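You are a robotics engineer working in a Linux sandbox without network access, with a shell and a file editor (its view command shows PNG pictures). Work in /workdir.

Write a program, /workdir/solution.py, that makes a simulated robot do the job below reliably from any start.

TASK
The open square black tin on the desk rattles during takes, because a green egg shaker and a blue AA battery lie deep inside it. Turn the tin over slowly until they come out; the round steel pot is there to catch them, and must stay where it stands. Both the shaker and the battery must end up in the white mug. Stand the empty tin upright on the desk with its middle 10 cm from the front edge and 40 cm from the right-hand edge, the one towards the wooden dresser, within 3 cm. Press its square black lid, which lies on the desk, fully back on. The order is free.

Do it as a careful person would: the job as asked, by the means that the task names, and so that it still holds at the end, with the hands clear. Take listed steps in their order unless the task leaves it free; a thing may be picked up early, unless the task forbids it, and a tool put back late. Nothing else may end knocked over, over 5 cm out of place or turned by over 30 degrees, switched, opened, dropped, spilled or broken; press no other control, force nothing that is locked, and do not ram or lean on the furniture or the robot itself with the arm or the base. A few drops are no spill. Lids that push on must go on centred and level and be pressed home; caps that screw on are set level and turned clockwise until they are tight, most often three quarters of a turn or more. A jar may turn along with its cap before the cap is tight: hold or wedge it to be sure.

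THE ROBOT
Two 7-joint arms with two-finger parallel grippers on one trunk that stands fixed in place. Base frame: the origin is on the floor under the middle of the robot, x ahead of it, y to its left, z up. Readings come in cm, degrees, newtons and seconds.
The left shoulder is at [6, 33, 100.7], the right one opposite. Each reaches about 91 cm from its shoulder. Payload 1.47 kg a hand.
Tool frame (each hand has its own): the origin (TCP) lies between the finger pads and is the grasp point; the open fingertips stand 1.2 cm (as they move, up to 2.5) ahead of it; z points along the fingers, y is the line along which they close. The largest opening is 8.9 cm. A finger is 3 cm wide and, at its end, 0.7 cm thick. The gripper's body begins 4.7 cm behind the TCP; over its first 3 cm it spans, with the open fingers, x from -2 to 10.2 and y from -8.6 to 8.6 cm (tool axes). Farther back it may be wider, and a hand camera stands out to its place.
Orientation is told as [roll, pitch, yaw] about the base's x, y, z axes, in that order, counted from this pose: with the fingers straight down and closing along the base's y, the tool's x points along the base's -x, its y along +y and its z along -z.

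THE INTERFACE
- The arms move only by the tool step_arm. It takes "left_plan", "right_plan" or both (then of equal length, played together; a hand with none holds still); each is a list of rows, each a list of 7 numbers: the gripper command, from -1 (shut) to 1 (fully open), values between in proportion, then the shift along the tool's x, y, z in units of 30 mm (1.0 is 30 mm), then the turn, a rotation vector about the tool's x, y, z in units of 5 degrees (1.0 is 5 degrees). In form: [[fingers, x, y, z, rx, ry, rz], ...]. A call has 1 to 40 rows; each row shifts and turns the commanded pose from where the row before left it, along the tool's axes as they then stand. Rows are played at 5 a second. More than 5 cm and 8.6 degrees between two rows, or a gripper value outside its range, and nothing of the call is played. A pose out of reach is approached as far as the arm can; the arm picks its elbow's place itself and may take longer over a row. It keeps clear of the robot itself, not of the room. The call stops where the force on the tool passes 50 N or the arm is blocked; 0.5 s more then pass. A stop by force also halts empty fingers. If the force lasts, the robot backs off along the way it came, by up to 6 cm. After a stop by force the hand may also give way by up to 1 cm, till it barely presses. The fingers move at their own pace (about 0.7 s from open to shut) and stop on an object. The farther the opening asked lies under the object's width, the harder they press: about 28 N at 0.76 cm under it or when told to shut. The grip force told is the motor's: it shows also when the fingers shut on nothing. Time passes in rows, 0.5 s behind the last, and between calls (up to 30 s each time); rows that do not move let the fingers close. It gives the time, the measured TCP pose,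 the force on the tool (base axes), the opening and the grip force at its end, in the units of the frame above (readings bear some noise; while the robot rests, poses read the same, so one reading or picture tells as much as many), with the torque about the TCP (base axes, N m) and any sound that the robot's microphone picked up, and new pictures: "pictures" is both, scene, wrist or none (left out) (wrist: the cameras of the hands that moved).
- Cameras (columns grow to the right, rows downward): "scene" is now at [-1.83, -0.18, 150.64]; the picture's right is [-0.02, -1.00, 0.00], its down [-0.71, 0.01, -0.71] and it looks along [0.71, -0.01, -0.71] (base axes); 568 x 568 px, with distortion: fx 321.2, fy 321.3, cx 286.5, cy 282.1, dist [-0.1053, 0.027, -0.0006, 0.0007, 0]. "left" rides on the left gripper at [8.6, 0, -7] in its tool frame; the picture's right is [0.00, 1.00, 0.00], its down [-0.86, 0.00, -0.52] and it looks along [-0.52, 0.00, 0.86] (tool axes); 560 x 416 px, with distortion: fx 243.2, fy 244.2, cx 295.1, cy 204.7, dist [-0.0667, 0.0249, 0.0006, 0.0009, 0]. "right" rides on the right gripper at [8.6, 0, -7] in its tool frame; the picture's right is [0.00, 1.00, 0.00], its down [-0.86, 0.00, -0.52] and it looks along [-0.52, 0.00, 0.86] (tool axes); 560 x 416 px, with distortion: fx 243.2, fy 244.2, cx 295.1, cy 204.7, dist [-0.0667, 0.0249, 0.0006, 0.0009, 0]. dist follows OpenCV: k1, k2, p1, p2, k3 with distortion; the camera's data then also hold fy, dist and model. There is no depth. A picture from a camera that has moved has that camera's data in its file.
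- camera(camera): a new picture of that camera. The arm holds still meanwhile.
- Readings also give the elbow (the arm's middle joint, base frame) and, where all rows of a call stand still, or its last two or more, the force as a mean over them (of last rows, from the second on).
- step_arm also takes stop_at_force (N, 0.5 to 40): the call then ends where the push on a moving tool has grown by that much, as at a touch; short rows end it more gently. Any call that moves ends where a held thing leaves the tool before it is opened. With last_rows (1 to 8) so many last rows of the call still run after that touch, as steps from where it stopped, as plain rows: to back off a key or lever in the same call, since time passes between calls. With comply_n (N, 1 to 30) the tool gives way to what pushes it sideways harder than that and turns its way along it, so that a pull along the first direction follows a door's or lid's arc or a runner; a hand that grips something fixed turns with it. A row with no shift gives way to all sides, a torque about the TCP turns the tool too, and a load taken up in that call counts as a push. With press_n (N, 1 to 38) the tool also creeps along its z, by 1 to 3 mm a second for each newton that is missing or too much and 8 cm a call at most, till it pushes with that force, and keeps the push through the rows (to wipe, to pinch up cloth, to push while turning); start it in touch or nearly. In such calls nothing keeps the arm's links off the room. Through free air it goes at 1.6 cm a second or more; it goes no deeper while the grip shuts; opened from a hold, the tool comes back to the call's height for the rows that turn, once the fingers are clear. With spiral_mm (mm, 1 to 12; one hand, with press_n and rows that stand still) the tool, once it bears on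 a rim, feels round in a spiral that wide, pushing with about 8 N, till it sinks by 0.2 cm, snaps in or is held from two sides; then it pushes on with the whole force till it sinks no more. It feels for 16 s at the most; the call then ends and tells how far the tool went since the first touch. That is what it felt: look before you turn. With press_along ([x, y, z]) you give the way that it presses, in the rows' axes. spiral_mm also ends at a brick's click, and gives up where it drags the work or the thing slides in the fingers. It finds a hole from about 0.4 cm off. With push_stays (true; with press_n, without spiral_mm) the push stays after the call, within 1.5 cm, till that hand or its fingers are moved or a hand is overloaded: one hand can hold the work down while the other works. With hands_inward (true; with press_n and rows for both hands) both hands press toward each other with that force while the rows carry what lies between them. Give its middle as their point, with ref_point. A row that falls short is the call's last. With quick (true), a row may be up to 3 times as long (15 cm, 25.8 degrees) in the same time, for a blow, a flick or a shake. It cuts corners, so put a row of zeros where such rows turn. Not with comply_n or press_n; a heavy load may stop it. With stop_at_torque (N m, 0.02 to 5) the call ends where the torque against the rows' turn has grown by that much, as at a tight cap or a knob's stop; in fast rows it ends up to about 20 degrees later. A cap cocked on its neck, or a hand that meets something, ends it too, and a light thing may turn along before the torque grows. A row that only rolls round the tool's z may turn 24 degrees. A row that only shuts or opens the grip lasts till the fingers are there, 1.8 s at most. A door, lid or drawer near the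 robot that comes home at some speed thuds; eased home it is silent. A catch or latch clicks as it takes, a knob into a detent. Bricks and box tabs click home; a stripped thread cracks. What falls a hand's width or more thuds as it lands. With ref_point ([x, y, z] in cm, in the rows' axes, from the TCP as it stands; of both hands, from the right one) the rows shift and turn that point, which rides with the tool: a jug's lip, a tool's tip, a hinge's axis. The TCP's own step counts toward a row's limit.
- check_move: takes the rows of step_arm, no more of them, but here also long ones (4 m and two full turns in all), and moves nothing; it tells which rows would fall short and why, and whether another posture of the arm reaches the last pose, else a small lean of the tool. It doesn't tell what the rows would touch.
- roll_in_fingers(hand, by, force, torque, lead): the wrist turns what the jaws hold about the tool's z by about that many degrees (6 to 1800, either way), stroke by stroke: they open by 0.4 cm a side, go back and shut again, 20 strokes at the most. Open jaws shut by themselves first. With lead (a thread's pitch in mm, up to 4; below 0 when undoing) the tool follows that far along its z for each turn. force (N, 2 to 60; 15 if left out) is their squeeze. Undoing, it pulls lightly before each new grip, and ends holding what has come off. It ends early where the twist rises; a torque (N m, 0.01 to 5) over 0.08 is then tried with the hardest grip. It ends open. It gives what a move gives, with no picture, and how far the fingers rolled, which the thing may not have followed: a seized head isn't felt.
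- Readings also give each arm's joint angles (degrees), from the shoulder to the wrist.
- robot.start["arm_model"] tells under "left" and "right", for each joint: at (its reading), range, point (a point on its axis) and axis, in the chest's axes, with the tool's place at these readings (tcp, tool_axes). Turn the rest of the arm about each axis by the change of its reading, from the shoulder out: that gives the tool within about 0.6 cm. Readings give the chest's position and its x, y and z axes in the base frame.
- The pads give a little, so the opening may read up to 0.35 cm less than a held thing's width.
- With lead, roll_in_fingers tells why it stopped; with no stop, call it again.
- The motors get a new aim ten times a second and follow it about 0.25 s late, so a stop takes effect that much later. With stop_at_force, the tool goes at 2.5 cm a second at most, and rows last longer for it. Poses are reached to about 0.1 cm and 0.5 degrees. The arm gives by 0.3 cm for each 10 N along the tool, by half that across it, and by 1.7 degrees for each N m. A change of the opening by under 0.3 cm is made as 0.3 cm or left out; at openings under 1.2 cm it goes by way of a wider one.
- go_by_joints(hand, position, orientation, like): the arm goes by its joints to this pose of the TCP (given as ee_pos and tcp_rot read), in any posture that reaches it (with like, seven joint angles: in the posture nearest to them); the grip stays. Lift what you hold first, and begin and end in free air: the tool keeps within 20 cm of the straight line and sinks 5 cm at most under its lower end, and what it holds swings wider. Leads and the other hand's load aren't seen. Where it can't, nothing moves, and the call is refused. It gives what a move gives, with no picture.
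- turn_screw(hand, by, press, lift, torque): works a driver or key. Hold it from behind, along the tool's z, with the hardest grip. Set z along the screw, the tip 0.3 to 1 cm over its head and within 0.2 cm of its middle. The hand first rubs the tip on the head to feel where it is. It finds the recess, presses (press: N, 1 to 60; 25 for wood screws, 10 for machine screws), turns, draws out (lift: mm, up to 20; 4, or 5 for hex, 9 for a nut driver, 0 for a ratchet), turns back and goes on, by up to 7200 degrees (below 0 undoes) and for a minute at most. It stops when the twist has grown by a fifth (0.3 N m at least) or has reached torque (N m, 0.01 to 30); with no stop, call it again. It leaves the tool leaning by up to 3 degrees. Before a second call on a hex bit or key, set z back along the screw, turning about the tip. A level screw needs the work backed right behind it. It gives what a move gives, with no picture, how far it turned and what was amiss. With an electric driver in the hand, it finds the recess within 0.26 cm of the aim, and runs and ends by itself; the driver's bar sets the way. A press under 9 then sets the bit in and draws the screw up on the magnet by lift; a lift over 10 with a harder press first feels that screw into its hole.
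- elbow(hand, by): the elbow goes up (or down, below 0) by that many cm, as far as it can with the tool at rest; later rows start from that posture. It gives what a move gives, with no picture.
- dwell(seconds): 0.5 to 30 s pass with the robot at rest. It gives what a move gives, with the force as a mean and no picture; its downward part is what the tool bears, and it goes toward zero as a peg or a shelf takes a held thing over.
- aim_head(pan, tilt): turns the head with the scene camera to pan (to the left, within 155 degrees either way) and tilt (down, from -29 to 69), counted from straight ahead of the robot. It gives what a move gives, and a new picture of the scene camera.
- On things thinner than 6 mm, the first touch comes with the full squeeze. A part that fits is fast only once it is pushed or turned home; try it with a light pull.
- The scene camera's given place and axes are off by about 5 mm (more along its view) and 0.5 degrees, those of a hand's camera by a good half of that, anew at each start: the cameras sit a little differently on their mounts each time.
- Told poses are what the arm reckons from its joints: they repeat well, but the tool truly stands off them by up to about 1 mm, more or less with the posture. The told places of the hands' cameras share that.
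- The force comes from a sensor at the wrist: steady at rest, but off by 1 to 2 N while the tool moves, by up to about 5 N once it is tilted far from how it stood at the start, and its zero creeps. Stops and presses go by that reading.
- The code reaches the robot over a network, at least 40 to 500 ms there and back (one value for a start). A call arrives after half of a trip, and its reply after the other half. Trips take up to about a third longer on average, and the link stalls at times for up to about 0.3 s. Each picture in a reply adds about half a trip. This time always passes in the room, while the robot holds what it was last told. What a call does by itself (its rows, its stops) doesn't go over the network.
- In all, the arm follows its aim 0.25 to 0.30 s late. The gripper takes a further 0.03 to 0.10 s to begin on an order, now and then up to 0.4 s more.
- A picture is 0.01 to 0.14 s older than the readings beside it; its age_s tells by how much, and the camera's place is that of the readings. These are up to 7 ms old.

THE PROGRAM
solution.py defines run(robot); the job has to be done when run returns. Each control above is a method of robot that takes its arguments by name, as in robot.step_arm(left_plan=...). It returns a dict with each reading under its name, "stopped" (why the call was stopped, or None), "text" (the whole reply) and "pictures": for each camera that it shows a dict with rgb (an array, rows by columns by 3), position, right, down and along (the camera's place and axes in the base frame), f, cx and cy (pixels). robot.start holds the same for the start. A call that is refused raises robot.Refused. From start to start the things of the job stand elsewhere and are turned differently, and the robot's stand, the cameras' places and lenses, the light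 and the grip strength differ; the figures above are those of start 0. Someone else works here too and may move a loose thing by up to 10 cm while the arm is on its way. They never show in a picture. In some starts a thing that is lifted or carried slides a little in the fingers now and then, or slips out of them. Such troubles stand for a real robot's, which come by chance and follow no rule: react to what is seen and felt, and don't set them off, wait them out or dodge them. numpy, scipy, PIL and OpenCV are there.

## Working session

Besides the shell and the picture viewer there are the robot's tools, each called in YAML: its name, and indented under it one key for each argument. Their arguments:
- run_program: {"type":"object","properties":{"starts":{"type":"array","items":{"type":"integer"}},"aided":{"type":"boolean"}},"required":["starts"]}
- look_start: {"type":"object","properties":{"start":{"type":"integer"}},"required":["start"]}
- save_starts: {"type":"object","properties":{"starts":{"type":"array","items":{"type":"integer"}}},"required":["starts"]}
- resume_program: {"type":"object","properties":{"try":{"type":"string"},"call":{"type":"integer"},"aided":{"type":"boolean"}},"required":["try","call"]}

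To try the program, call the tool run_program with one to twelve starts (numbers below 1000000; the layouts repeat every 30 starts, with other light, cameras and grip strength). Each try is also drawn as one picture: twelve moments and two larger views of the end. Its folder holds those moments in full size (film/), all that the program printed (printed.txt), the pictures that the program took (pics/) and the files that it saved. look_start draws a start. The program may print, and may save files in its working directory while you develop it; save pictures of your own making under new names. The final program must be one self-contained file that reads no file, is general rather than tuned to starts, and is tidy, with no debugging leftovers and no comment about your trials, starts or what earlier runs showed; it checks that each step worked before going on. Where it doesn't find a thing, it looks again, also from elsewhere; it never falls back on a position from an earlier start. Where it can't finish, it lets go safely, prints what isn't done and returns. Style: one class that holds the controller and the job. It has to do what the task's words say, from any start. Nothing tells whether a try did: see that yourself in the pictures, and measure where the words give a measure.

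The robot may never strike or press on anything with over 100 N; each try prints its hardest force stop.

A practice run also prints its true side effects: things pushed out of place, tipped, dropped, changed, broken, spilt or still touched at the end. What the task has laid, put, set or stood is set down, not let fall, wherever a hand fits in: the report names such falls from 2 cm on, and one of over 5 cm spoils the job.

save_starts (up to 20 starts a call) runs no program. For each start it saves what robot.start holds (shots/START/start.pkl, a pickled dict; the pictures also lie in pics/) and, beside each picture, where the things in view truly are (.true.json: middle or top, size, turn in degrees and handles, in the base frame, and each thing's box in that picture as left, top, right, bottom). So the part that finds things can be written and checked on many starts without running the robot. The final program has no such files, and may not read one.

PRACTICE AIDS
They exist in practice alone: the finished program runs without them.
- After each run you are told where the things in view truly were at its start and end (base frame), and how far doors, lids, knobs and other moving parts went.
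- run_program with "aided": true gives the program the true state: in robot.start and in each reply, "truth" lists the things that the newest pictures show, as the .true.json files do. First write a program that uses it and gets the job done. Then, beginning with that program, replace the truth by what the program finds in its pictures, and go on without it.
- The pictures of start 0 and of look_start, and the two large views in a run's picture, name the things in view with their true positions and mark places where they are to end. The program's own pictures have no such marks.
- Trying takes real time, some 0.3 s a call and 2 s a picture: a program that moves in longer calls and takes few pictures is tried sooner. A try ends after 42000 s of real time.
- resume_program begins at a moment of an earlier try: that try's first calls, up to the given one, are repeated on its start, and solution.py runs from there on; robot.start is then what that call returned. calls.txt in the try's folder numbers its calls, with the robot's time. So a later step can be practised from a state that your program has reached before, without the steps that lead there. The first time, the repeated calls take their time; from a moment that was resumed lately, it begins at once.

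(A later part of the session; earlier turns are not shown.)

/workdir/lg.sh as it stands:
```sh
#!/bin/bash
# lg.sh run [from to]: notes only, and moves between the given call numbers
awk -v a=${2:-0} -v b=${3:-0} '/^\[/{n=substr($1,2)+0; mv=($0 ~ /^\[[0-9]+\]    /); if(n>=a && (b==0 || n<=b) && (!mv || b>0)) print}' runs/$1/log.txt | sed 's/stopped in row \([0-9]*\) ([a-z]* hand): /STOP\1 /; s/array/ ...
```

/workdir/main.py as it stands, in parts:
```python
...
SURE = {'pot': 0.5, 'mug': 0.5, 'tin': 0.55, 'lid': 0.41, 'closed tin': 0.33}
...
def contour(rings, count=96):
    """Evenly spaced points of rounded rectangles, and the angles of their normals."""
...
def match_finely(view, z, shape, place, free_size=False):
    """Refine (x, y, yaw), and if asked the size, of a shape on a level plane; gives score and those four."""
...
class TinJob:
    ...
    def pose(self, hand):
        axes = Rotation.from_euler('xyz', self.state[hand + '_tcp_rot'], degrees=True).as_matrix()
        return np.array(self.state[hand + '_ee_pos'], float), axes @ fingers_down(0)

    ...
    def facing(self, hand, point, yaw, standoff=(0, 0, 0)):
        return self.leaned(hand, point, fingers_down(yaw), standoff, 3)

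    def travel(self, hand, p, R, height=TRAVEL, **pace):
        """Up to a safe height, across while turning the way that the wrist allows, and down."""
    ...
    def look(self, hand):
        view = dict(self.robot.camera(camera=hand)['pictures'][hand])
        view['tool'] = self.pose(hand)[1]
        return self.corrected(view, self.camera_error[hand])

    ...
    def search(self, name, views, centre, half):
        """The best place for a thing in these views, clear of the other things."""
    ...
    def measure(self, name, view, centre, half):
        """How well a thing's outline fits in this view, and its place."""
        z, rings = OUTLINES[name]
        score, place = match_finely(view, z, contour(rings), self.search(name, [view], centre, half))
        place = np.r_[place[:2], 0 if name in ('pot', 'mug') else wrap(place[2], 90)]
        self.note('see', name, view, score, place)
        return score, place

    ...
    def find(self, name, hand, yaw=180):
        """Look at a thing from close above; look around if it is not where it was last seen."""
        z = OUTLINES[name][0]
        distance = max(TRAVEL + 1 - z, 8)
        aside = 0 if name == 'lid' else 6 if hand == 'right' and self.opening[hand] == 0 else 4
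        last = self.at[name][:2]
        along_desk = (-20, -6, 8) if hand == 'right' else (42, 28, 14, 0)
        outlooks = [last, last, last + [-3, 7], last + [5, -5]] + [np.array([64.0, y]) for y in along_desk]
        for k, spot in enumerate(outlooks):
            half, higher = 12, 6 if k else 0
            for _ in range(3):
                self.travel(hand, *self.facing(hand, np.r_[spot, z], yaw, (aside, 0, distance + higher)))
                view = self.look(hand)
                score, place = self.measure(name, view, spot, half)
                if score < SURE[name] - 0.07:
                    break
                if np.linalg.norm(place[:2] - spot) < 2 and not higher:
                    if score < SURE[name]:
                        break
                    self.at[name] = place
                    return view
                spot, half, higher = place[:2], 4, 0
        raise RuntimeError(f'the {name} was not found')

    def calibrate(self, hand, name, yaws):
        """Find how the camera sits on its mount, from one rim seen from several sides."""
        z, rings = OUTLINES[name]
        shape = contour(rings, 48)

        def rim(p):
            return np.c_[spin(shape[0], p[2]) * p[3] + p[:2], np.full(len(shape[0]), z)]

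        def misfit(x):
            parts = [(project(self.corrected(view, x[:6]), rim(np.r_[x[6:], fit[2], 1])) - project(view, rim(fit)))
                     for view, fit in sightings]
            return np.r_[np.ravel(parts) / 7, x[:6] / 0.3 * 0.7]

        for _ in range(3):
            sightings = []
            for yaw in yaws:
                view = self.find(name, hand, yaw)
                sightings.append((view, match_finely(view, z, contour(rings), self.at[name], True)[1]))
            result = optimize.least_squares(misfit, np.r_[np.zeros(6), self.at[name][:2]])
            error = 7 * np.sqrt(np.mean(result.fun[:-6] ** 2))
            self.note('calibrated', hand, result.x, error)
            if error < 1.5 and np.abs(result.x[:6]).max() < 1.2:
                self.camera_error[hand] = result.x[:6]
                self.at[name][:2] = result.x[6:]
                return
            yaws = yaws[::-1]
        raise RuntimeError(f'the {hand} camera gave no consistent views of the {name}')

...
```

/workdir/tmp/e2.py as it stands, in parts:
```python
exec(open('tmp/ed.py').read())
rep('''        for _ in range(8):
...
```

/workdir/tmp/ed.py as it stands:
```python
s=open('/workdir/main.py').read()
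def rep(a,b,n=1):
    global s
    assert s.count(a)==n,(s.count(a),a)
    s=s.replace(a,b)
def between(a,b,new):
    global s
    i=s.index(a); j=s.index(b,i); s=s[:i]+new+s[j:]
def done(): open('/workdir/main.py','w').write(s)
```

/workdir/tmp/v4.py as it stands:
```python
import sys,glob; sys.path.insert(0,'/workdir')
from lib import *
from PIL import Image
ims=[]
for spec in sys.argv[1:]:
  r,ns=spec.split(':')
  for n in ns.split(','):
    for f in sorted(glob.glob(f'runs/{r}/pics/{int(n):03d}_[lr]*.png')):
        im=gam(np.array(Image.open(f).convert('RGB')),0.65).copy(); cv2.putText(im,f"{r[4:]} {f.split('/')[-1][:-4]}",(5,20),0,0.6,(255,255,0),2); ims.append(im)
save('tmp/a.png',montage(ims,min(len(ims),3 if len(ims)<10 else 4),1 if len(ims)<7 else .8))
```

```bash
cd /workdir; grep -h calibrated runs/02[036]*/log.txt | sed 's/.*calibrated//' | tr -d '[]' | awk '{printf "%s z=%s ", substr($1,1,1), $4; m=0; for(i=2;i<=7;i++) if (($i<0?-$i:$i)>m) m=($i<0?-$i:$i); printf "max=%s e=%s; ", m, $NF}'; echo
cat > tmp/e3.py <<'EOF'
exec(open('tmp/ed.py').read())
rep('''        view['tool'] = self.pose(hand)[1]
''','''        view.update(tool=self.pose(hand)[1], calibrated=self.camera_error[hand].any())
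''')
rep('''        score, place = match_finely(view, z, contour(rings), self.search(name, [view], centre, half))
''','''        guess = self.search(name, [view], centre, half)
        score, place = match_finely(view, z, contour(rings), guess, free_size=not view['calibrated'])
''')
between('''            half, higher = 12, 6 if k else 0
''','''        raise RuntimeError(f'the {name} was not found')''','''            half, higher, seen_before = 12, 6 if k else 0, False
            for _ in range(3):
                self.travel(hand, *self.facing(hand, np.r_[spot, z], yaw, (aside, 0, distance + higher)))
                view = self.look(hand)
                score, place = self.measure(name, view, spot, half)
                miss, clarity = np.linalg.norm(place[:2] - spot), score / SURE[name]
                # A close view need not be quite clear if it agrees with one from higher up.
                if not higher and (miss < 2 and clarity > 1 or seen_before and miss < 0.8 and clarity > 0.75):
                    self.at[name] = place
                    return view
                if clarity < 0.85 or miss < 2 and not higher:
                    break
                spot, half, higher, seen_before = place[:2], 4, 0, higher > 0
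''')
rep("np.abs(result.x[:6]).max() < 1.2","np.abs(result.x[:6]).max() < 2")
done()
EOF
python tmp/e3.py; python mk.py
```

```text
l z=-0.32 max=0.32 e=0.67; r z=0.26 max=0.26 e=0.35; l z=0.16 max=0.46 e=0.76; r z=-0.14 max=0.16 e=0.19; l z=-0.3 max=0.3 e=0.38; r z=-0.25 max=0.25 e=0.41; l z=-0.08 max=0.27 e=0.43; r z=-0.26 max=0.3 e=0.36; l z=-0.47 max=0.47 e=0.4; r z=0.12 max=0.12 e=0.37; l z=-0.19 max=0.19 e=0.59; r z=0.21 max=0.23 e=0.28; l z=0.05 max=0.19 e=0.36; r z=0.55 max=0.55 e=0.62; l z=-0.41 max=0.41 e=0.5; r z=-0.22 max=0.28 e=0.28; l z=-0.18 max=0.21 e=0.71; r z=0.47 max=0.47 e=0.31; l z=-0.41 max=0.41 e=0.65; r z=-0.09 max=0.19 e=0.41; l z=-0.34 max=0.34 e=0.52; r z=-0.21 max=0.34 e=0.32; l z=0.08 max=0.26 e=0.73; r z=-0.37 max=0.37 e=0.54; l z=-0.34 max=0.34 e=0.66; r z=-0.05 max=0.22 e=0.38; l z=0.25 max=0.25 e=0.5; r z=-0.21 max=0.37 e=0.84; l z=-0.01 max=0.08 e=0.56; r z=-0.11 max=0.29 e=0.28; l z=-0.42 max=0.42 e=0.37; r z=-0.05 max=0.06 e=0.37; l z=-0.35 max=0.35 e=0.36; r z=-0.42 max=0.42 e=0.26; l z=-0.22 max=0.22 e=0.58; r z=0.14 max=0.15 e=0.33; l z=-0.37 max=0.37 e=0.62; r z=-0.26 max=0.32 e=0.31; 
```

run_program:
  starts: [104]
  aided: true

```text
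start 104: the program ran to its end; ended at 375 s after 206 calls; force stops 0; side effects: none; picture: runs/028_start104/film.png
truly, at the start (base frame, cm): tea tin middle [72.0, -7.0, 81.6], turned -90.0 degrees; cleaning tank middle [70.8, 11.4, 79.8], turned 90.0 degrees; mug middle [66.4, 37.7, 80.7], turned -122.0 degrees; acoustic guitar d string tuning peg middle [47.9, -35.3, 112.4], turned to 0.0 degrees (shut -720.0, open 720.0); acoustic guitar a string tuning peg middle [46.9, -34.9, 108.4], turned to 0.0 degrees (shut -720.0, open 720.0); acoustic guitar low e tuning peg middle [46.0, -34.4, 104.5], turned to 0.0 degrees (shut -720.0, open 720.0); acoustic guitar g string tuning peg middle [43.5, -45.8, 112.3], turned to -0.0 degrees (shut -720.0, open 720.0); acoustic guitar b string tuning peg middle [42.5, -45.4, 108.4], turned to -0.0 degrees (shut -720.0, open 720.0); acoustic guitar high e tuning peg middle [41.6, -44.9, 104.4], turned to -0.0 degrees (shut -720.0, open 720.0)
truly, at the end (base frame, cm): tea tin middle [71.3, -3.1, 81.6], turned -90.0 degrees; cleaning tank middle [70.8, 11.4, 79.8], turned 90.0 degrees; mug middle [66.5, 37.7, 80.7], turned -123.0 degrees; aa cell middle [67.5, 40.0, 81.5], turned 103.0 degrees; acoustic guitar low e tuning peg middle [46.0, -34.4, 104.5], turned to 0.0 degrees (shut -720.0, open 720.0); acoustic guitar a string tuning peg middle [46.9, -34.9, 108.4], turned to 0.0 degrees (shut -720.0, open 720.0); acoustic guitar d string tuning peg middle [47.9, -35.3, 112.4], turned to 0.0 degrees (shut -720.0, open 720.0); acoustic guitar high e tuning peg middle [41.6, -44.9, 104.4], turned to -0.0 degrees (shut -720.0, open 720.0); acoustic guitar b string tuning peg middle [42.5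, -45.4, 108.4], turned to -0.0 degrees (shut -720.0, open 720.0); acoustic guitar g string tuning peg middle [43.5, -45.8, 112.3], turned to -0.0 degrees (shut -720.0, open 720.0); lid middle [71.3, -3.1, 86.7], turned -90.0 degrees
truly, parts that move: acoustic guitar d string tuning peg turns from -720 (shut) to 720 (open) degrees: 0 at the start, 0 to 0 on the way, 0 at the end; acoustic guitar a string tuning peg turns from -720 (shut) to 720 (open) degrees: 0 at the start, 0 to 0 on the way, 0 at the end; acoustic guitar low e tuning peg turns from -720 (shut) to 720 (open) degrees: 0 at the start, 0 to 0 on the way, 0 at the end; acoustic guitar g string tuning peg turns from -720 (shut) to 720 (open) degrees: -0 at the start, -0 to -0 on the way, -0 at the end; acoustic guitar b string tuning peg turns from -720 (shut) to 720 (open) degrees: -0 at the start, -0 to -0 on the way, -0 at the end; acoustic guitar high e tuning peg turns from -720 (shut) to 720 (open) degrees: -0 at the start, -0 to -0 on the way, -0 at the end; fader controller new button slides from 0 (shut) to 2 (open) mm: -0 at the start, -0 to -0 on the way, -0 at the end; fader controller play button slides from 0 (shut) to 2 (open) mm: -0 at the start, -0 to -0 on the way, -0 at the end
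Done.
```

```bash
cd /workdir; W=150 ./lg.sh 028_start104 | grep -v "see pot"; grep -c . runs/027_start105/calls.txt; python tmp/v4.py 027_start105:$(ls runs/027_start105/pics | grep left.png | cut -c1-3 | awk '$1>55' | awk 'NR%3==1' | head -16 | paste -sd,)
```

```text
[6] survey err [0.4 0. ] [0.61 0.48] [ 0.4 -0.4] [-0.28 -0.72]
[12] calibrated left [-0.38 0.02 -0.05 -0.01 -0.11 -0.01 70.85 11.53] 0.63
[14] see mug 0.89 err [-0.13 0.09 0. ]
[17] see tin 0.74 err [-0.11 -0.31 0.28]
[21] see tin 0.79 err [ 0.24 -0.1 -0.53]
[23] see tin 0.81 err [-0.28 -0.06 0.09]
[23] calibrated right [-0.19 -0.21 0.79 0.05 0.04 0.02 71.99 -7.06] 0.52
[25] desk err 0.55 0.5 0.22 0.21
[31] see tin 0.77 err [ 0.06 -0.07 0. ]
[38] see tin 0.67 err [ 0.57 -0.21 0.96]
[42] held tin (([-1.53, -0.08, 1.12]), 0, 0)
[44] held tin (([-1.47, -0.15, 1.01]), 60, 0)
[49] held tin (([-1.41, 0.02, 1.04]), 135, 0)
[51] held tin (([-1.53, -0.12, 1.11]), 1, 0)
[63] item shaker (([-0.12, -0.35, 0.2 ]), -129) true [ -2.8 2.5 131. ] 78.3 115 pot err [0.05 0.27]
[63] plan shaker [-2.97 1.89 78.5 ] None
[63] roll shaker [-2.97 1.89 78.5 ] [ 1.49 -1.04 0. ]
[67] touch [ 0.03 0.03 -0.06]
[77] item shaker (([-0.24, -0.37, 0.2 ]), -105) true [-1.3 2.2 95. ] 78.3 115 pot err [0.03 0.26]
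[77] plan shaker [-1.57 1.57 78.5 ] None
[77] roll shaker [-1.57 1.57 78.5 ] [ 2.06 -1.11 0. ]
[81] touch [ 0.01 0.02 -0.06]
[91] item shaker (([-0.02, -0.2 , 0. ]), 96) true [ -0.8 0.7 -23. ] 78.5 83 pot err [0.05 0.17]
[91] plan shaker [-0.87 0.33 78.5 ] (([ 4., 0., 96.]), 0.7, -0.5)
[95] short shaker [-0.09 0.06 0.12]
[97] lifted shaker 4.2
[100] see mug 0.9 err [-0. 0.13 0. ]
[102] carry shaker (([-0.8 , 0. , 1.67]), 83, 0)
[103] release shaker 87.22 [-0.6 0. 1.73 -1.7 0. 1.72] 0.7
[104] see mug 0.45 err [-0.04 0.33 0. ]
[112] see mug 0.89 err [-0.21 0.12 0. ]
[118] in mug shaker 13.53 2.92
[118] item mug None true [ -3.25 27.88 -123. ] 80.7 0 pot err [0.05 0.27]
[124] battery score 0.67 0.0
[124] item battery (([ 0.02, 0.11, -0.04]), 107) true [ 3.2 0.8 108. ] 77.1 149 pot err [0.06 0.27]
[124] plan battery [ 3.16 0.65 77.06] (([-20., 0., 107.]), 0.1, 0)
[128] short battery [-0.07 0.01 0.01]
[130] lifted battery 1.4
[133] see mug 0.89 err [-0.13 0.14 0. ]
[136] carry battery (([-0.03, 0.03, 2.36]), 171, 0)
[137] release battery 84.1 [ 1.73 -0. 2.4 -1.87 0. 2.39] 3.8
[138] see mug 0.45 err [-0.28 0.28 0. ]
[149] see tin 0.79 err [ 0.04 -0.09 0.95]
[151] see lid 0.53 err [-0.02 -0.08 0.99]
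[153] see tin 0.8 err [ 0.09 -0.12 0.12]
[155] see tin 0.72 err [-0.02 -0.14 0.22]
[161] tin down [ 0.03 -0.04 -0.13]
[165] see tin 0.8 err [ 0.06 -0.03 0. ]
[167] see lid 0.58 err [-0.04 -0. 0.59]
[169] see lid 0.57 err [-0.01 -0.07 0.33]
[176] lid touch -0.03
[179] lid level -0.83 [0.4, -0.2, -1.0]
[181] lid pushed -1.39 [0.7, -0.6, -0.3]
[185] see closed tin 0.43 err [ 0.4 -0.15 0.22]
[189] see closed tin 0.41 err [ 0.46 -0.07 -0.75]
[191] press 25 True [ 0.11 0.06 -0.02] [-7.7, -4.8, 28.9]
[196] pressed [ 0.03 -0.06 0.03] [0.5, -0.3, -0.1]
[200] see closed tin 0.49 err [ 0.04 -0.1 -0.23]
[206] guitar (21.2, 40)
261
```

View /workdir/tmp/a.png

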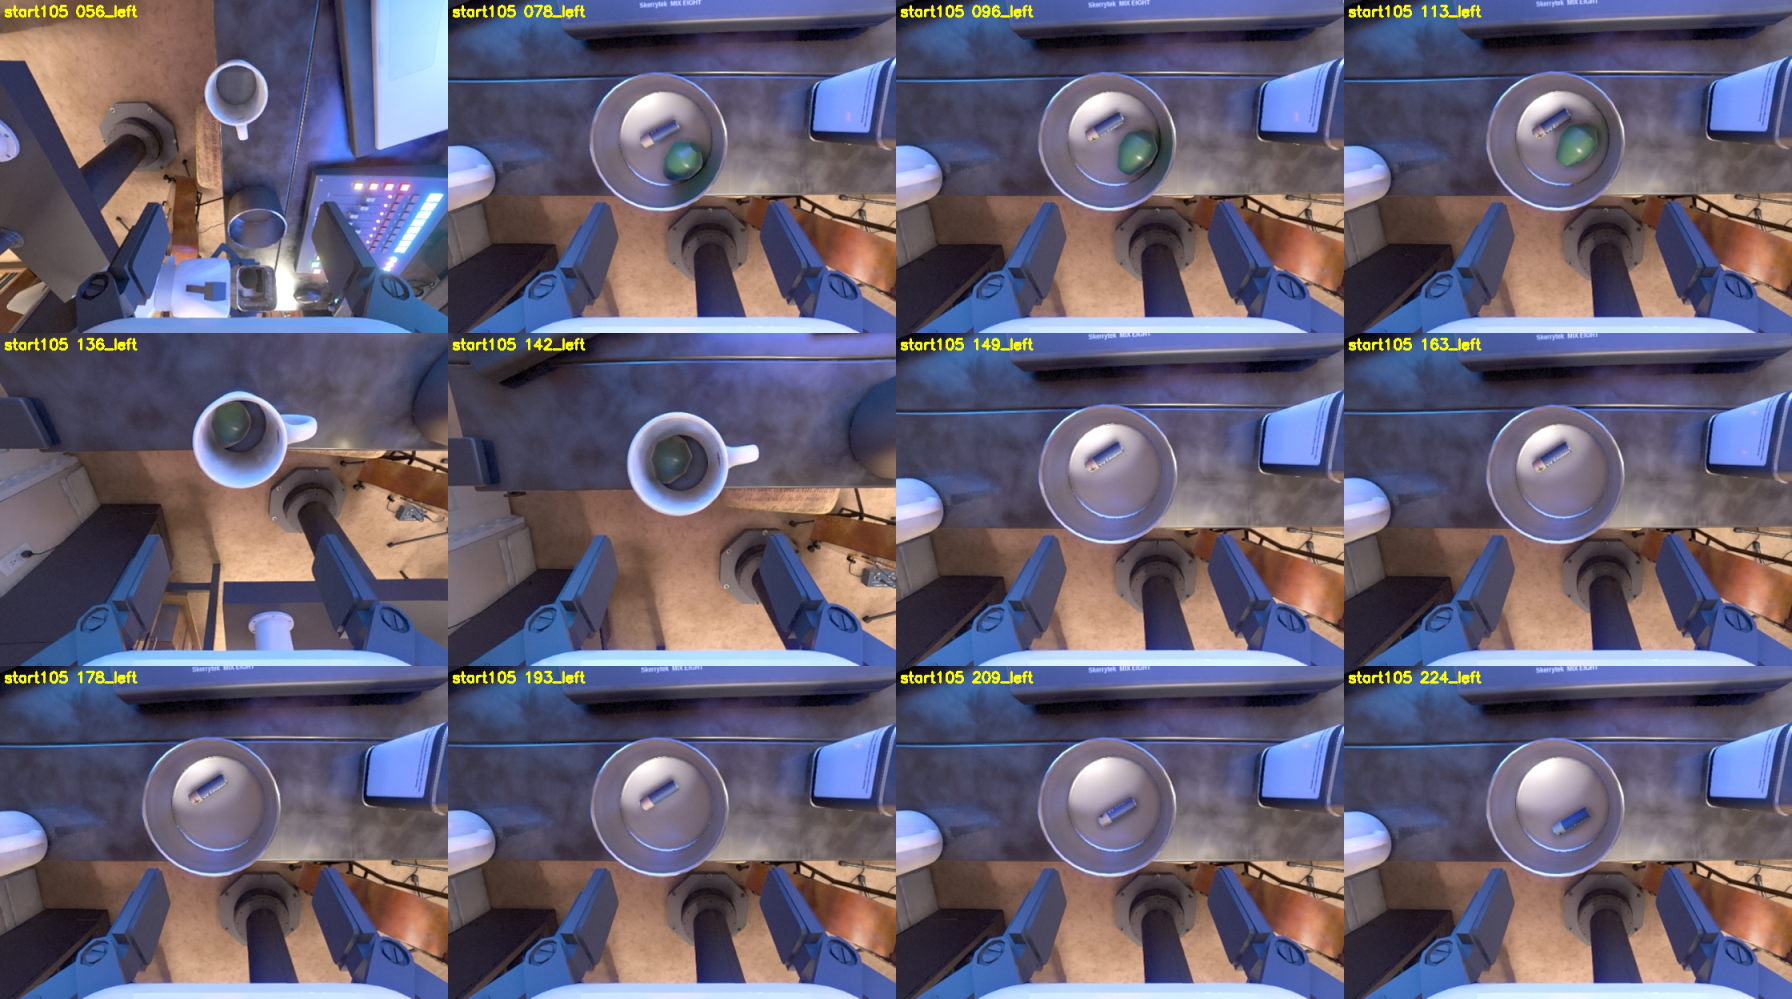

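run_program:
  starts: [105,110,111,112,113,114,115,116]
  aided: true

```text
start 105: the program ran to its end; ended at 402 s after 245 calls; force stops 0; side effects: none; picture: runs/029_start105/film.png
truly, at the start (base frame, cm): tea tin middle [67.0, -7.0, 81.6], turned -90.0 degrees; cleaning tank middle [63.6, 14.7, 79.8], turned 171.0 degrees; desk top top [64.5, 13.5, 76.0], turned -90.0 degrees; mug middle [59.7, 40.4, 80.7], turned -81.0 degrees; acoustic guitar a string tuning peg middle [41.9, -34.9, 108.4], turned to 0.0 degrees (shut -720.0, open 720.0); acoustic guitar d string tuning peg middle [42.9, -35.3, 112.4], turned to 0.0 degrees (shut -720.0, open 720.0); acoustic guitar low e tuning peg middle [41.0, -34.4, 104.5], turned to 0.0 degrees (shut -720.0, open 720.0); acoustic guitar b string tuning peg middle [37.5, -45.3, 108.4], turned to -0.0 degrees (shut -720.0, open 720.0); acoustic guitar g string tuning peg middle [38.5, -45.8, 112.3], turned to -0.0 degrees (shut -720.0, open 720.0); acoustic guitar high e tuning peg middle [36.6, -44.9, 104.4], turned to -0.0 degrees (shut -720.0, open 720.0)
truly, at the end (base frame, cm): tea tin middle [66.0, -3.0, 81.6], turned -90.0 degrees; cleaning tank middle [63.5, 14.8, 79.8], turned 170.0 degrees; egg shaker middle [58.7, 41.2, 78.6], turned 49.0 degrees; mug middle [59.7, 40.5, 80.7], turned -81.0 degrees; aa cell middle [59.6, 44.1, 79.0], turned -16.0 degrees; acoustic guitar low e tuning peg middle [41.0, -34.4, 104.5], turned to 0.0 degrees (shut -720.0, open 720.0); acoustic guitar a string tuning peg middle [41.9, -34.9, 108.4], turned to 0.0 degrees (shut -720.0, open 720.0); acoustic guitar d string tuning peg middle [42.9, -35.3, 112.4], turned to 0.0 degrees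 (shut -720.0, open 720.0); lid middle [66.0, -3.0, 86.7], turned -90.0 degrees; acoustic guitar high e tuning peg middle [36.6, -44.9, 104.4], turned to -0.0 degrees (shut -720.0, open 720.0); acoustic guitar b string tuning peg middle [37.5, -45.3, 108.4], turned to -0.0 degrees (shut -720.0, open 720.0); acoustic guitar g string tuning peg middle [38.5, -45.8, 112.3], turned to -0.0 degrees (shut -720.0, open 720.0); fader controller play button middle [81.1, -4.0, 79.8], slid to -0.0 (shut 0.0, open 0.2); fader controller record button middle [82.2, -7.1, 79.9], slid to -0.0 (shut 0.0, open 0.2)
truly, parts that move: acoustic guitar a string tuning peg turns from -720 (shut) to 720 (open) degrees: 0 at the start, 0 to 0 on the way, 0 at the end; acoustic guitar d string tuning peg turns from -720 (shut) to 720 (open) degrees: 0 at the start, 0 to 0 on the way, 0 at the end; acoustic guitar low e tuning peg turns from -720 (shut) to 720 (open) degrees: 0 at the start, 0 to 0 on the way, 0 at the end; acoustic guitar b string tuning peg turns from -720 (shut) to 720 (open) degrees: -0 at the start, -0 to -0 on the way, -0 at the end; acoustic guitar g string tuning peg turns from -720 (shut) to 720 (open) degrees: -0 at the start, -0 to -0 on the way, -0 at the end; acoustic guitar high e tuning peg turns from -720 (shut) to 720 (open) degrees: -0 at the start, -0 to -0 on the way, -0 at the end; fader controller new button slides from 0 (shut) to 2 (open) mm: -0 at the start, -0 to -0 on the way, -0 at the end; keys fader slides from 0 (shut) to 100 (open) mm: 50 at the start, 50 to 50 on the way, 50 at the end
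[46] heard: thud
[125] MOVED tea tin [67.1, -7.1, 81.6] -89.0 -> [68.9, 0.9, 81.7] -91.0 0 seen 124
[126] MOVED tea tin [68.9, 0.9, 81.7] -91.0 -> [69.1, 1.7, 81.6] -90.0 0 seen 125
Trouble: the tin is no longer where it was.
[167] STOP stopped in row 17 (right hand): the held thing left the tool; the commanded pose is now the measured one
Trouble: the right hand was stopped: stopped in row 17 (right hand): the held thing left the tool; the commanded pose is now the measured one.
Done.

start 110: the program ran to its end; ended at 443 s after 217 calls; force stops 0; side effects: none; picture: runs/029_start110/film.png
truly, at the start (base frame, cm): tea tin middle [67.0, -12.0, 81.6], turned -90.0 degrees; cleaning tank middle [66.9, 11.4, 79.8], turned -179.0 degrees; desk top top [64.5, 8.5, 76.0], turned -90.0 degrees; mug middle [64.0, 25.2, 80.7], turned -90.0 degrees; acoustic guitar d string tuning peg middle [42.9, -40.3, 112.4], turned to 0.0 degrees (shut -720.0, open 720.0); acoustic guitar a string tuning peg middle [41.9, -39.9, 108.4], turned to 0.0 degrees (shut -720.0, open 720.0); acoustic guitar low e tuning peg middle [41.0, -39.4, 104.5], turned to 0.0 degrees (shut -720.0, open 720.0); acoustic guitar g string tuning peg middle [38.5, -50.8, 112.3], turned to -0.0 degrees (shut -720.0, open 720.0); acoustic guitar b string tuning peg middle [37.5, -50.3, 108.4], turned to -0.0 degrees (shut -720.0, open 720.0); acoustic guitar high e tuning peg middle [36.6, -49.9, 104.4], turned to -0.0 degrees (shut -720.0, open 720.0)
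truly, at the end (base frame, cm): tea tin middle [66.1, -8.3, 81.6], turned -91.0 degrees; cleaning tank middle [66.9, 11.4, 79.8], turned -179.0 degrees; desk top top [64.5, 8.5, 76.0], turned -90.0 degrees; egg shaker middle [63.9, 28.2, 79.4], turned -32.0 degrees; mug middle [64.0, 25.2, 80.7], turned -90.0 degrees; aa cell middle [65.7, 25.9, 78.8], turned -124.0 degrees; acoustic guitar low e tuning peg middle [41.0, -39.4, 104.5], turned to 0.0 degrees (shut -720.0, open 720.0); acoustic guitar a string tuning peg middle [41.9, -39.9, 108.4], turned to 0.0 degrees (shut -720.0, open 720.0); acoustic guitar d string tuning peg middle [42.9, -40.3, 112.4], turned to 0.0 degrees (shut -720.0, open 720.0); lid middle [66.1, -8.3, 86.7], turned -91.0 degrees; acoustic guitar high e tuning peg middle [36.6, -49.9, 104.4], turned to -0.0 degrees (shut -720.0, open 720.0); acoustic guitar b string tuning peg middle [37.5, -50.3, 108.4], turned to -0.0 degrees (shut -720.0, open 720.0); acoustic guitar g string tuning peg middle [38.5, -50.8, 112.3], turned to -0.0 degrees (shut -720.0, open 720.0); fader controller play button middle [81.1, -9.0, 79.8], slid to -0.0 (shut 0.0, open 0.2); fader controller record button middle [82.2, -12.1, 79.9], slid to -0.0 (shut 0.0, open 0.2)
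truly, parts that move: acoustic guitar d string tuning peg turns from -720 (shut) to 720 (open) degrees: 0 at the start, 0 to 0 on the way, 0 at the end; acoustic guitar a string tuning peg turns from -720 (shut) to 720 (open) degrees: 0 at the start, 0 to 0 on the way, 0 at the end; acoustic guitar low e tuning peg turns from -720 (shut) to 720 (open) degrees: 0 at the start, 0 to 0 on the way, 0 at the end; acoustic guitar g string tuning peg turns from -720 (shut) to 720 (open) degrees: -0 at the start, -0 to -0 on the way, -0 at the end; acoustic guitar b string tuning peg turns from -720 (shut) to 720 (open) degrees: -0 at the start, -0 to -0 on the way, -0 at the end; acoustic guitar high e tuning peg turns from -720 (shut) to 720 (open) degrees: -0 at the start, -0 to -0 on the way, -0 at the end; fader controller new button slides from 0 (shut) to 2 (open) mm: -0 at the start, -0 to -0 on the way, -0 at the end; fader controller loop button slides from 0 (shut) to 2 (open) mm: -0 at the start, -0 to -0 on the way, -0 at the end
[153] MOVED tea tin [67.2, -12.1, 81.6] -90.0 -> [70.8, -7.2, 81.6] -85.0 0 seen 152
Trouble: the tin is no longer where it was.
Done.

start 111: the program ran to its end; ended at 362 s after 185 calls; force stops 0; side effects: none; picture: runs/029_start111/film.png
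truly, at the start (base frame, cm): tea tin middle [67.0, -12.0, 81.6], turned -90.0 degrees; cleaning tank middle [64.0, 11.3, 79.8], turned -95.0 degrees; desk top top [64.5, 8.5, 76.0], turned -90.0 degrees; mug middle [61.4, 30.2, 80.7], turned -98.0 degrees; acoustic guitar a string tuning peg middle [41.9, -39.8, 108.4], turned to 0.0 degrees (shut -720.0, open 720.0); acoustic guitar d string tuning peg middle [42.9, -40.3, 112.4], turned to 0.0 degrees (shut -720.0, open 720.0); acoustic guitar low e tuning peg middle [41.0, -39.4, 104.5], turned to 0.0 degrees (shut -720.0, open 720.0); acoustic guitar b string tuning peg middle [37.5, -50.3, 108.4], turned to -0.0 degrees (shut -720.0, open 720.0); acoustic guitar g string tuning peg middle [38.5, -50.8, 112.3], turned to -0.0 degrees (shut -720.0, open 720.0); acoustic guitar high e tuning peg middle [36.6, -49.9, 104.4], turned to -0.0 degrees (shut -720.0, open 720.0); lid middle [68.0, -24.0, 76.9], turned -90.0 degrees
truly, at the end (base frame, cm): tea tin middle [66.5, -8.1, 81.6], turned -90.0 degrees; cleaning tank middle [64.2, 11.5, 79.8], turned -95.0 degrees; mug middle [61.4, 30.2, 80.7], turned -98.0 degrees; aa cell middle [61.2, 33.5, 79.3], turned -68.0 degrees; acoustic guitar low e tuning peg middle [41.0, -39.4, 104.5], turned to 0.0 degrees (shut -720.0, open 720.0); acoustic guitar a string tuning peg middle [41.9, -39.8, 108.4], turned to 0.0 degrees (shut -720.0, open 720.0); acoustic guitar d string tuning peg middle [42.9, -40.3, 112.4], turned to 0.0 degrees (shut -720.0, open 720.0); lid middle [66.5, -8.1, 86.7], turned -90.0 degrees; acoustic guitar high e tuning peg middle [36.6, -49.9, 104.4], turned to -0.0 degrees (shut -720.0, open 720.0); acoustic guitar b string tuning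 peg middle [37.5, -50.3, 108.4], turned to -0.0 degrees (shut -720.0, open 720.0); acoustic guitar g string tuning peg middle [38.5, -50.8, 112.3], turned to -0.0 degrees (shut -720.0, open 720.0); fader controller play button middle [81.1, -8.9, 79.8], slid to -0.0 (shut 0.0, open 0.2); fader controller record button middle [82.2, -12.1, 79.9], slid to -0.0 (shut 0.0, open 0.2)
truly, parts that move: acoustic guitar a string tuning peg turns from -720 (shut) to 720 (open) degrees: 0 at the start, 0 to 0 on the way, 0 at the end; acoustic guitar d string tuning peg turns from -720 (shut) to 720 (open) degrees: 0 at the start, 0 to 0 on the way, 0 at the end; acoustic guitar low e tuning peg turns from -720 (shut) to 720 (open) degrees: 0 at the start, 0 to 0 on the way, 0 at the end; acoustic guitar b string tuning peg turns from -720 (shut) to 720 (open) degrees: -0 at the start, -0 to -0 on the way, -0 at the end; acoustic guitar g string tuning peg turns from -720 (shut) to 720 (open) degrees: -0 at the start, -0 to -0 on the way, -0 at the end; acoustic guitar high e tuning peg turns from -720 (shut) to 720 (open) degrees: -0 at the start, -0 to -0 on the way, -0 at the end; fader controller new button slides from 0 (shut) to 2 (open) mm: -0 at the start, -0 to -0 on the way, -0 at the end; fader controller loop button slides from 0 (shut) to 2 (open) mm: -0 at the start, -0 to -0 on the way, -0 at the end
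Done.

start 112: the program ran to its end; ended at 259 s after 174 calls; force stops 0; side effects: none; picture: runs/029_start112/film.png
truly, at the start (base frame, cm): tea tin middle [62.0, -12.0, 81.6], turned -90.0 degrees; cleaning tank middle [56.5, 7.8, 79.8], turned 92.0 degrees; desk top top [59.5, 8.5, 76.0], turned -90.0 degrees; mug middle [56.0, 35.7, 80.7], turned -17.0 degrees; acoustic guitar d string tuning peg middle [37.9, -40.3, 112.4], turned to 0.0 degrees (shut -720.0, open 720.0); acoustic guitar a string tuning peg middle [36.9, -39.9, 108.4], turned to 0.0 degrees (shut -720.0, open 720.0); acoustic guitar low e tuning peg middle [36.0, -39.4, 104.5], turned to 0.0 degrees (shut -720.0, open 720.0); acoustic guitar g string tuning peg middle [33.5, -50.8, 112.3], turned to -0.0 degrees (shut -720.0, open 720.0); acoustic guitar b string tuning peg middle [32.5, -50.3, 108.4], turned to -0.0 degrees (shut -720.0, open 720.0); acoustic guitar high e tuning peg middle [31.6, -49.9, 104.4], turned to -0.0 degrees (shut -720.0, open 720.0)
truly, at the end (base frame, cm): tea tin middle [62.0, -12.0, 81.6], turned -90.0 degrees; cleaning tank middle [56.5, 7.8, 79.8], turned 92.0 degrees; desk top top [59.5, 8.5, 76.0], turned -90.0 degrees; egg shaker middle [60.9, -12.0, 79.1], turned -90.0 degrees; mug middle [56.0, 35.7, 80.7], turned -17.0 degrees; acoustic guitar low e tuning peg middle [36.0, -39.4, 104.5], turned to 0.0 degrees (shut -720.0, open 720.0); acoustic guitar a string tuning peg middle [36.9, -39.9, 108.4], turned to 0.0 degrees (shut -720.0, open 720.0); acoustic guitar d string tuning peg middle [37.9, -40.3, 112.4], turned to 0.0 degrees (shut -720.0, open 720.0); lid middle [63.0, -24.0, 76.9], turned -90.0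 degrees; acoustic guitar high e tuning peg middle [31.6, -49.9, 104.4], turned to -0.0 degrees (shut -720.0, open 720.0); acoustic guitar b string tuning peg middle [32.5, -50.3, 108.4], turned to -0.0 degrees (shut -720.0, open 720.0); acoustic guitar g string tuning peg middle [33.5, -50.8, 112.3], turned to -0.0 degrees (shut -720.0, open 720.0); fader controller play button middle [76.1, -8.9, 79.8], slid to -0.0 (shut 0.0, open 0.2); fader controller record button middle [77.2, -12.1, 79.9], slid to -0.0 (shut 0.0, open 0.2); fader controller rewind button middle [76.8, -5.6, 79.9], slid to -0.0 (shut 0.0, open 0.2); click fader middle [75.5, 0.9, 80.2], slid to -0.0 (shut 0.0, open 10.0)
truly, parts that move: acoustic guitar d string tuning peg turns from -720 (shut) to 720 (open) degrees: 0 at the start, 0 to 0 on the way, 0 at the end; acoustic guitar a string tuning peg turns from -720 (shut) to 720 (open) degrees: 0 at the start, 0 to 0 on the way, 0 at the end; acoustic guitar low e tuning peg turns from -720 (shut) to 720 (open) degrees: 0 at the start, 0 to 0 on the way, 0 at the end; acoustic guitar g string tuning peg turns from -720 (shut) to 720 (open) degrees: -0 at the start, -0 to -0 on the way, -0 at the end; acoustic guitar b string tuning peg turns from -720 (shut) to 720 (open) degrees: -0 at the start, -0 to -0 on the way, -0 at the end; acoustic guitar high e tuning peg turns from -720 (shut) to 720 (open) degrees: -0 at the start, -0 to -0 on the way, -0 at the end; fader controller new button slides from 0 (shut) to 2 (open) mm: -0 at the start, -0 to -0 on the way, -0 at the end; fader controller loop button slides from 0 (shut) to 2 (open) mm: -0 at the start, -0 to -0 on the way, -0 at the end
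Trouble: the left hand did not reach [ 58.2 -11.2  94.4].
Trouble: the left hand did not reach [ 57.9 -11.6  94.4].
Trouble: the left hand did not reach [ 58.2 -11.   94.4].
Trouble: the left hand did not reach [ 57.7 -11.2  94.4].
Trouble: the left hand did not reach [ 57.9 -11.2  94.4].
Trouble: the left hand did not reach [ 57.9 -11.4  94.4].
Not done: find the things; empty the tin into the pot; put the shaker in the mug; put the battery in the mug; put the lid on the tin; press the lid home; stand the tin in its place.

start 113: the program ran to its end; ended at 370 s after 190 calls; force stops 0; side effects: none; picture: runs/029_start113/film.png
truly, at the start (base frame, cm): tea tin middle [72.0, -7.0, 81.6], turned -90.0 degrees; cleaning tank middle [67.6, 13.6, 79.8], turned -80.0 degrees; desk top top [69.5, 13.5, 76.0], turned -90.0 degrees; mug middle [67.3, 29.7, 80.7], turned 101.0 degrees; acoustic guitar a string tuning peg middle [46.9, -34.9, 108.4], turned to 0.0 degrees (shut -720.0, open 720.0); acoustic guitar low e tuning peg middle [46.0, -34.4, 104.5], turned to 0.0 degrees (shut -720.0, open 720.0); acoustic guitar d string tuning peg middle [47.9, -35.3, 112.4], turned to 0.0 degrees (shut -720.0, open 720.0); acoustic guitar b string tuning peg middle [42.5, -45.4, 108.4], turned to -0.0 degrees (shut -720.0, open 720.0); acoustic guitar high e tuning peg middle [41.6, -44.9, 104.4], turned to -0.0 degrees (shut -720.0, open 720.0); acoustic guitar g string tuning peg middle [43.5, -45.8, 112.3], turned to -0.0 degrees (shut -720.0, open 720.0)
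truly, at the end (base frame, cm): tea tin middle [71.2, -2.7, 81.6], turned -90.0 degrees; cleaning tank middle [67.6, 13.7, 79.8], turned -80.0 degrees; mug middle [67.3, 29.7, 80.7], turned 101.0 degrees; aa cell middle [67.0, 26.7, 77.4], turned -27.0 degrees; acoustic guitar low e tuning peg middle [46.0, -34.4, 104.5], turned to 0.0 degrees (shut -720.0, open 720.0); acoustic guitar a string tuning peg middle [46.9, -34.9, 108.4], turned to 0.0 degrees (shut -720.0, open 720.0); acoustic guitar d string tuning peg middle [47.9, -35.3, 112.4], turned to 0.0 degrees (shut -720.0, open 720.0); acoustic guitar high e tuning peg middle [41.6, -44.9, 104.4], turned to -0.0 degrees (shut -720.0, open 720.0); acoustic guitar b string tuning peg middle [42.5, -45.4, 108.4], turned to -0.0 degrees (shut -720.0, open 720.0); acoustic guitar g string tuning peg middle [43.5, -45.8, 112.3], turned to -0.0 degrees (shut -720.0, open 720.0); lid middle [71.2, -2.7, 86.7], turned -90.0 degrees
truly, parts that move: acoustic guitar a string tuning peg turns from -720 (shut) to 720 (open) degrees: 0 at the start, 0 to 0 on the way, 0 at the end; acoustic guitar low e tuning peg turns from -720 (shut) to 720 (open) degrees: 0 at the start, 0 to 0 on the way, 0 at the end; acoustic guitar d string tuning peg turns from -720 (shut) to 720 (open) degrees: 0 at the start, 0 to 0 on the way, 0 at the end; acoustic guitar b string tuning peg turns from -720 (shut) to 720 (open) degrees: -0 at the start, -0 to -0 on the way, -0 at the end; acoustic guitar high e tuning peg turns from -720 (shut) to 720 (open) degrees: -0 at the start, -0 to -0 on the way, -0 at the end; acoustic guitar g string tuning peg turns from -720 (shut) to 720 (open) degrees: -0 at the start, -0 to -0 on the way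, -0 at the end; fader controller new button slides from 0 (shut) to 2 (open) mm: -0 at the start, -0 to -0 on the way, -0 at the end; fader controller play button slides from 0 (shut) to 2 (open) mm: -0 at the start, -0 to -0 on the way, -0 at the end
[46] heard: thud
Done.

start 114: the program ran to its end; ended at 391 s after 199 calls; force stops 0; side effects: none; picture: runs/029_start114/film.png
truly, at the start (base frame, cm): tea tin middle [67.0, -17.0, 81.6], turned -90.0 degrees; cleaning tank middle [62.1, 3.0, 79.8], turned 166.0 degrees; desk top top [64.5, 3.5, 76.0], turned -90.0 degrees; mug middle [62.7, 23.5, 80.7], turned -93.0 degrees; acoustic guitar d string tuning peg middle [42.9, -45.3, 112.4], turned to 0.0 degrees (shut -720.0, open 720.0); acoustic guitar a string tuning peg middle [41.9, -44.9, 108.4], turned to 0.0 degrees (shut -720.0, open 720.0); acoustic guitar low e tuning peg middle [41.0, -44.4, 104.5], turned to 0.0 degrees (shut -720.0, open 720.0); acoustic guitar g string tuning peg middle [38.5, -55.8, 112.3], turned to -0.0 degrees (shut -720.0, open 720.0); acoustic guitar b string tuning peg middle [37.5, -55.3, 108.4], turned to -0.0 degrees (shut -720.0, open 720.0); acoustic guitar high e tuning peg middle [36.6, -54.9, 104.4], turned to -0.0 degrees (shut -720.0, open 720.0)
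truly, at the end (base frame, cm): tea tin middle [66.2, -13.0, 81.6], turned -90.0 degrees; cleaning tank middle [62.1, 3.1, 79.8], turned 166.0 degrees; desk top top [64.5, 3.5, 76.0], turned -90.0 degrees; egg shaker middle [62.6, 24.2, 78.8], turned 107.0 degrees; mug middle [62.7, 23.5, 80.7], turned -93.0 degrees; aa cell middle [62.8, 26.7, 77.4], turned -2.0 degrees; acoustic guitar low e tuning peg middle [41.0, -44.4, 104.5], turned to 0.0 degrees (shut -720.0, open 720.0); acoustic guitar a string tuning peg middle [41.9, -44.9, 108.4], turned to 0.0 degrees (shut -720.0, open 720.0); acoustic guitar d string tuning peg middle [42.9, -45.3, 112.4], turned to 0.0 degrees (shut -720.0, open 720.0); lid middle [66.2, -13.0, 86.7], turned -90.0 degrees; acoustic guitar high e tuning peg middle [36.6, -54.9, 104.4], turned to -0.0 degrees (shut -720.0, open 720.0); acoustic guitar b string tuning peg middle [37.5, -55.3, 108.4], turned to -0.0 degrees (shut -720.0, open 720.0); acoustic guitar g string tuning peg middle [38.5, -55.8, 112.3], turned to -0.0 degrees (shut -720.0, open 720.0); fader controller play button middle [81.1, -14.0, 79.8], slid to -0.0 (shut 0.0, open 0.2); fader controller record button middle [82.2, -17.1, 79.9], slid to -0.0 (shut 0.0, open 0.2)
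truly, parts that move: acoustic guitar d string tuning peg turns from -720 (shut) to 720 (open) degrees: 0 at the start, 0 to 0 on the way, 0 at the end; acoustic guitar a string tuning peg turns from -720 (shut) to 720 (open) degrees: 0 at the start, 0 to 0 on the way, 0 at the end; acoustic guitar low e tuning peg turns from -720 (shut) to 720 (open) degrees: 0 at the start, 0 to 0 on the way, 0 at the end; acoustic guitar g string tuning peg turns from -720 (shut) to 720 (open) degrees: -0 at the start, -0 to -0 on the way, -0 at the end; acoustic guitar b string tuning peg turns from -720 (shut) to 720 (open) degrees: -0 at the start, -0 to -0 on the way, -0 at the end; acoustic guitar high e tuning peg turns from -720 (shut) to 720 (open) degrees: -0 at the start, -0 to -0 on the way, -0 at the end; fader controller new button slides from 0 (shut) to 2 (open) mm: -0 at the start, -0 to -0 on the way, -0 at the end; fader controller loop button slides from 0 (shut) to 2 (open) mm: -0 at the start, -0 to -0 on the way, -0 at the end
Trouble: it found no way there; nothing moved.
Done.

start 115: the program ran to its end; ended at 391 s after 210 calls; force stops 0; side effects: none; picture: runs/029_start115/film.png
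truly, at the start (base frame, cm): tea tin middle [67.0, -7.0, 81.6], turned -90.0 degrees; cleaning tank middle [61.1, 14.1, 79.8], turned 11.0 degrees; desk top top [64.5, 13.5, 76.0], turned -90.0 degrees; mug middle [60.8, 28.3, 80.7], turned -6.0 degrees; acoustic guitar a string tuning peg middle [41.9, -34.9, 108.4], turned to 0.0 degrees (shut -720.0, open 720.0); acoustic guitar d string tuning peg middle [42.9, -35.3, 112.4], turned to 0.0 degrees (shut -720.0, open 720.0); acoustic guitar low e tuning peg middle [41.0, -34.4, 104.5], turned to 0.0 degrees (shut -720.0, open 720.0); acoustic guitar b string tuning peg middle [37.5, -45.3, 108.4], turned to -0.0 degrees (shut -720.0, open 720.0); acoustic guitar g string tuning peg middle [38.5, -45.8, 112.3], turned to -0.0 degrees (shut -720.0, open 720.0); acoustic guitar high e tuning peg middle [36.6, -44.9, 104.4], turned to -0.0 degrees (shut -720.0, open 720.0)
truly, at the end (base frame, cm): tea tin middle [66.5, -2.9, 81.6], turned -90.0 degrees; cleaning tank middle [61.2, 14.4, 79.8], turned 9.0 degrees; desk top top [64.5, 13.5, 76.0], turned -90.0 degrees; egg shaker middle [58.0, 28.1, 78.8], turned -167.0 degrees; mug middle [60.8, 28.4, 80.7], turned -6.0 degrees; aa cell middle [60.7, 27.2, 79.0], turned 51.0 degrees; acoustic guitar low e tuning peg middle [41.0, -34.4, 104.5], turned to 0.0 degrees (shut -720.0, open 720.0); acoustic guitar a string tuning peg middle [41.9, -34.9, 108.4], turned to 0.0 degrees (shut -720.0, open 720.0); acoustic guitar d string tuning peg middle [42.9, -35.3, 112.4], turned to 0.0 degrees (shut -720.0, open 720.0); lid middle [66.5, -2.9, 86.7], turned -91.0 degrees; acoustic guitar high e tuning peg middle [36.6, -44.9, 104.4], turned to -0.0 degrees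 (shut -720.0, open 720.0); acoustic guitar b string tuning peg middle [37.5, -45.3, 108.4], turned to -0.0 degrees (shut -720.0, open 720.0); acoustic guitar g string tuning peg middle [38.5, -45.8, 112.3], turned to -0.0 degrees (shut -720.0, open 720.0); fader controller play button middle [81.1, -4.0, 79.8], slid to -0.0 (shut 0.0, open 0.2); fader controller record button middle [82.2, -7.1, 79.9], slid to -0.0 (shut 0.0, open 0.2)
truly, parts that move: acoustic guitar a string tuning peg turns from -720 (shut) to 720 (open) degrees: 0 at the start, 0 to 0 on the way, 0 at the end; acoustic guitar d string tuning peg turns from -720 (shut) to 720 (open) degrees: 0 at the start, 0 to 0 on the way, 0 at the end; acoustic guitar low e tuning peg turns from -720 (shut) to 720 (open) degrees: 0 at the start, 0 to 0 on the way, 0 at the end; acoustic guitar b string tuning peg turns from -720 (shut) to 720 (open) degrees: -0 at the start, -0 to -0 on the way, -0 at the end; acoustic guitar g string tuning peg turns from -720 (shut) to 720 (open) degrees: -0 at the start, -0 to -0 on the way, -0 at the end; acoustic guitar high e tuning peg turns from -720 (shut) to 720 (open) degrees: -0 at the start, -0 to -0 on the way, -0 at the end; fader controller new button slides from 0 (shut) to 2 (open) mm: -0 at the start, -0 to -0 on the way, -0 at the end; keys fader slides from 0 (shut) to 100 (open) mm: 50 at the start, 50 to 50 on the way, 50 at the end
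Done.

start 116: the program ran to its end; ended at 466 s after 237 calls; force stops 0; side effects: none; picture: runs/029_start116/film.png
truly, at the start (base frame, cm): tea tin middle [62.0, -12.0, 81.6], turned -90.0 degrees; cleaning tank middle [57.4, 6.9, 79.8], turned -134.0 degrees; desk top top [59.5, 8.5, 76.0], turned -90.0 degrees; mug middle [56.2, 25.4, 80.7], turned 117.0 degrees; acoustic guitar a string tuning peg middle [36.9, -39.9, 108.4], turned to 0.0 degrees (shut -720.0, open 720.0); acoustic guitar d string tuning peg middle [37.9, -40.3, 112.4], turned to 0.0 degrees (shut -720.0, open 720.0); acoustic guitar low e tuning peg middle [36.0, -39.4, 104.5], turned to 0.0 degrees (shut -720.0, open 720.0); acoustic guitar b string tuning peg middle [32.5, -50.3, 108.4], turned to -0.0 degrees (shut -720.0, open 720.0); acoustic guitar g string tuning peg middle [33.5, -50.8, 112.3], turned to -0.0 degrees (shut -720.0, open 720.0); acoustic guitar high e tuning peg middle [31.6, -49.9, 104.4], turned to -0.0 degrees (shut -720.0, open 720.0); lid middle [63.0, -24.0, 76.9], turned -90.0 degrees
truly, at the end (base frame, cm): tea tin middle [60.9, -7.8, 81.6], turned -90.0 degrees; cleaning tank middle [57.1, 7.1, 79.8], turned -135.0 degrees; desk top top [59.5, 8.5, 76.0], turned -90.0 degrees; mug middle [56.2, 25.3, 80.7], turned 118.0 degrees; aa cell middle [57.0, 22.1, 80.0], turned 0.0 degrees; acoustic guitar low e tuning peg middle [36.0, -39.4, 104.5], turned to 0.0 degrees (shut -720.0, open 720.0); acoustic guitar a string tuning peg middle [36.9, -39.9, 108.4], turned to 0.0 degrees (shut -720.0, open 720.0); acoustic guitar d string tuning peg middle [37.9, -40.3, 112.4], turned to 0.0 degrees (shut -720.0, open 720.0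); lid middle [60.9, -7.8, 86.7], turned -89.0 degrees; acoustic guitar high e tuning peg middle [31.6, -49.9, 104.4], turned to -0.0 degrees (shut -720.0, open 720.0); acoustic guitar b string tuning peg middle [32.5, -50.3, 108.4], turned to -0.0 degrees (shut -720.0, open 720.0); acoustic guitar g string tuning peg middle [33.5, -50.8, 112.3], turned to -0.0 degrees (shut -720.0, open 720.0); fader controller play button middle [76.1, -8.9, 79.8], slid to -0.0 (shut 0.0, open 0.2); fader controller record button middle [77.2, -12.1, 79.9], slid to -0.0 (shut 0.0, open 0.2); fader controller rewind button middle [76.8, -5.6, 79.9], slid to -0.0 (shut 0.0, open 0.2); fader controller marker button middle [80.8, -11.2, 80.3], slid to -0.0 (shut 0.0, open 0.2)
truly, parts that move: acoustic guitar a string tuning peg turns from -720 (shut) to 720 (open) degrees: 0 at the start, 0 to 0 on the way, 0 at the end; acoustic guitar d string tuning peg turns from -720 (shut) to 720 (open) degrees: 0 at the start, 0 to 0 on the way, 0 at the end; acoustic guitar low e tuning peg turns from -720 (shut) to 720 (open) degrees: 0 at the start, 0 to 0 on the way, 0 at the end; acoustic guitar b string tuning peg turns from -720 (shut) to 720 (open) degrees: -0 at the start, -0 to -0 on the way, -0 at the end; acoustic guitar g string tuning peg turns from -720 (shut) to 720 (open) degrees: -0 at the start, -0 to -0 on the way, -0 at the end; acoustic guitar high e tuning peg turns from -720 (shut) to 720 (open) degrees: -0 at the start, -0 to -0 on the way, -0 at the end; fader controller new button slides from 0 (shut) to 2 (open) mm: -0 at the start, -0 to -0 on the way, -0 at the end; fader controller loop button slides from 0 (shut) to 2 (open) mm: -0 at the start, -0 to -0 on the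 way, -0 at the end
[44] heard: thud
Done.
```

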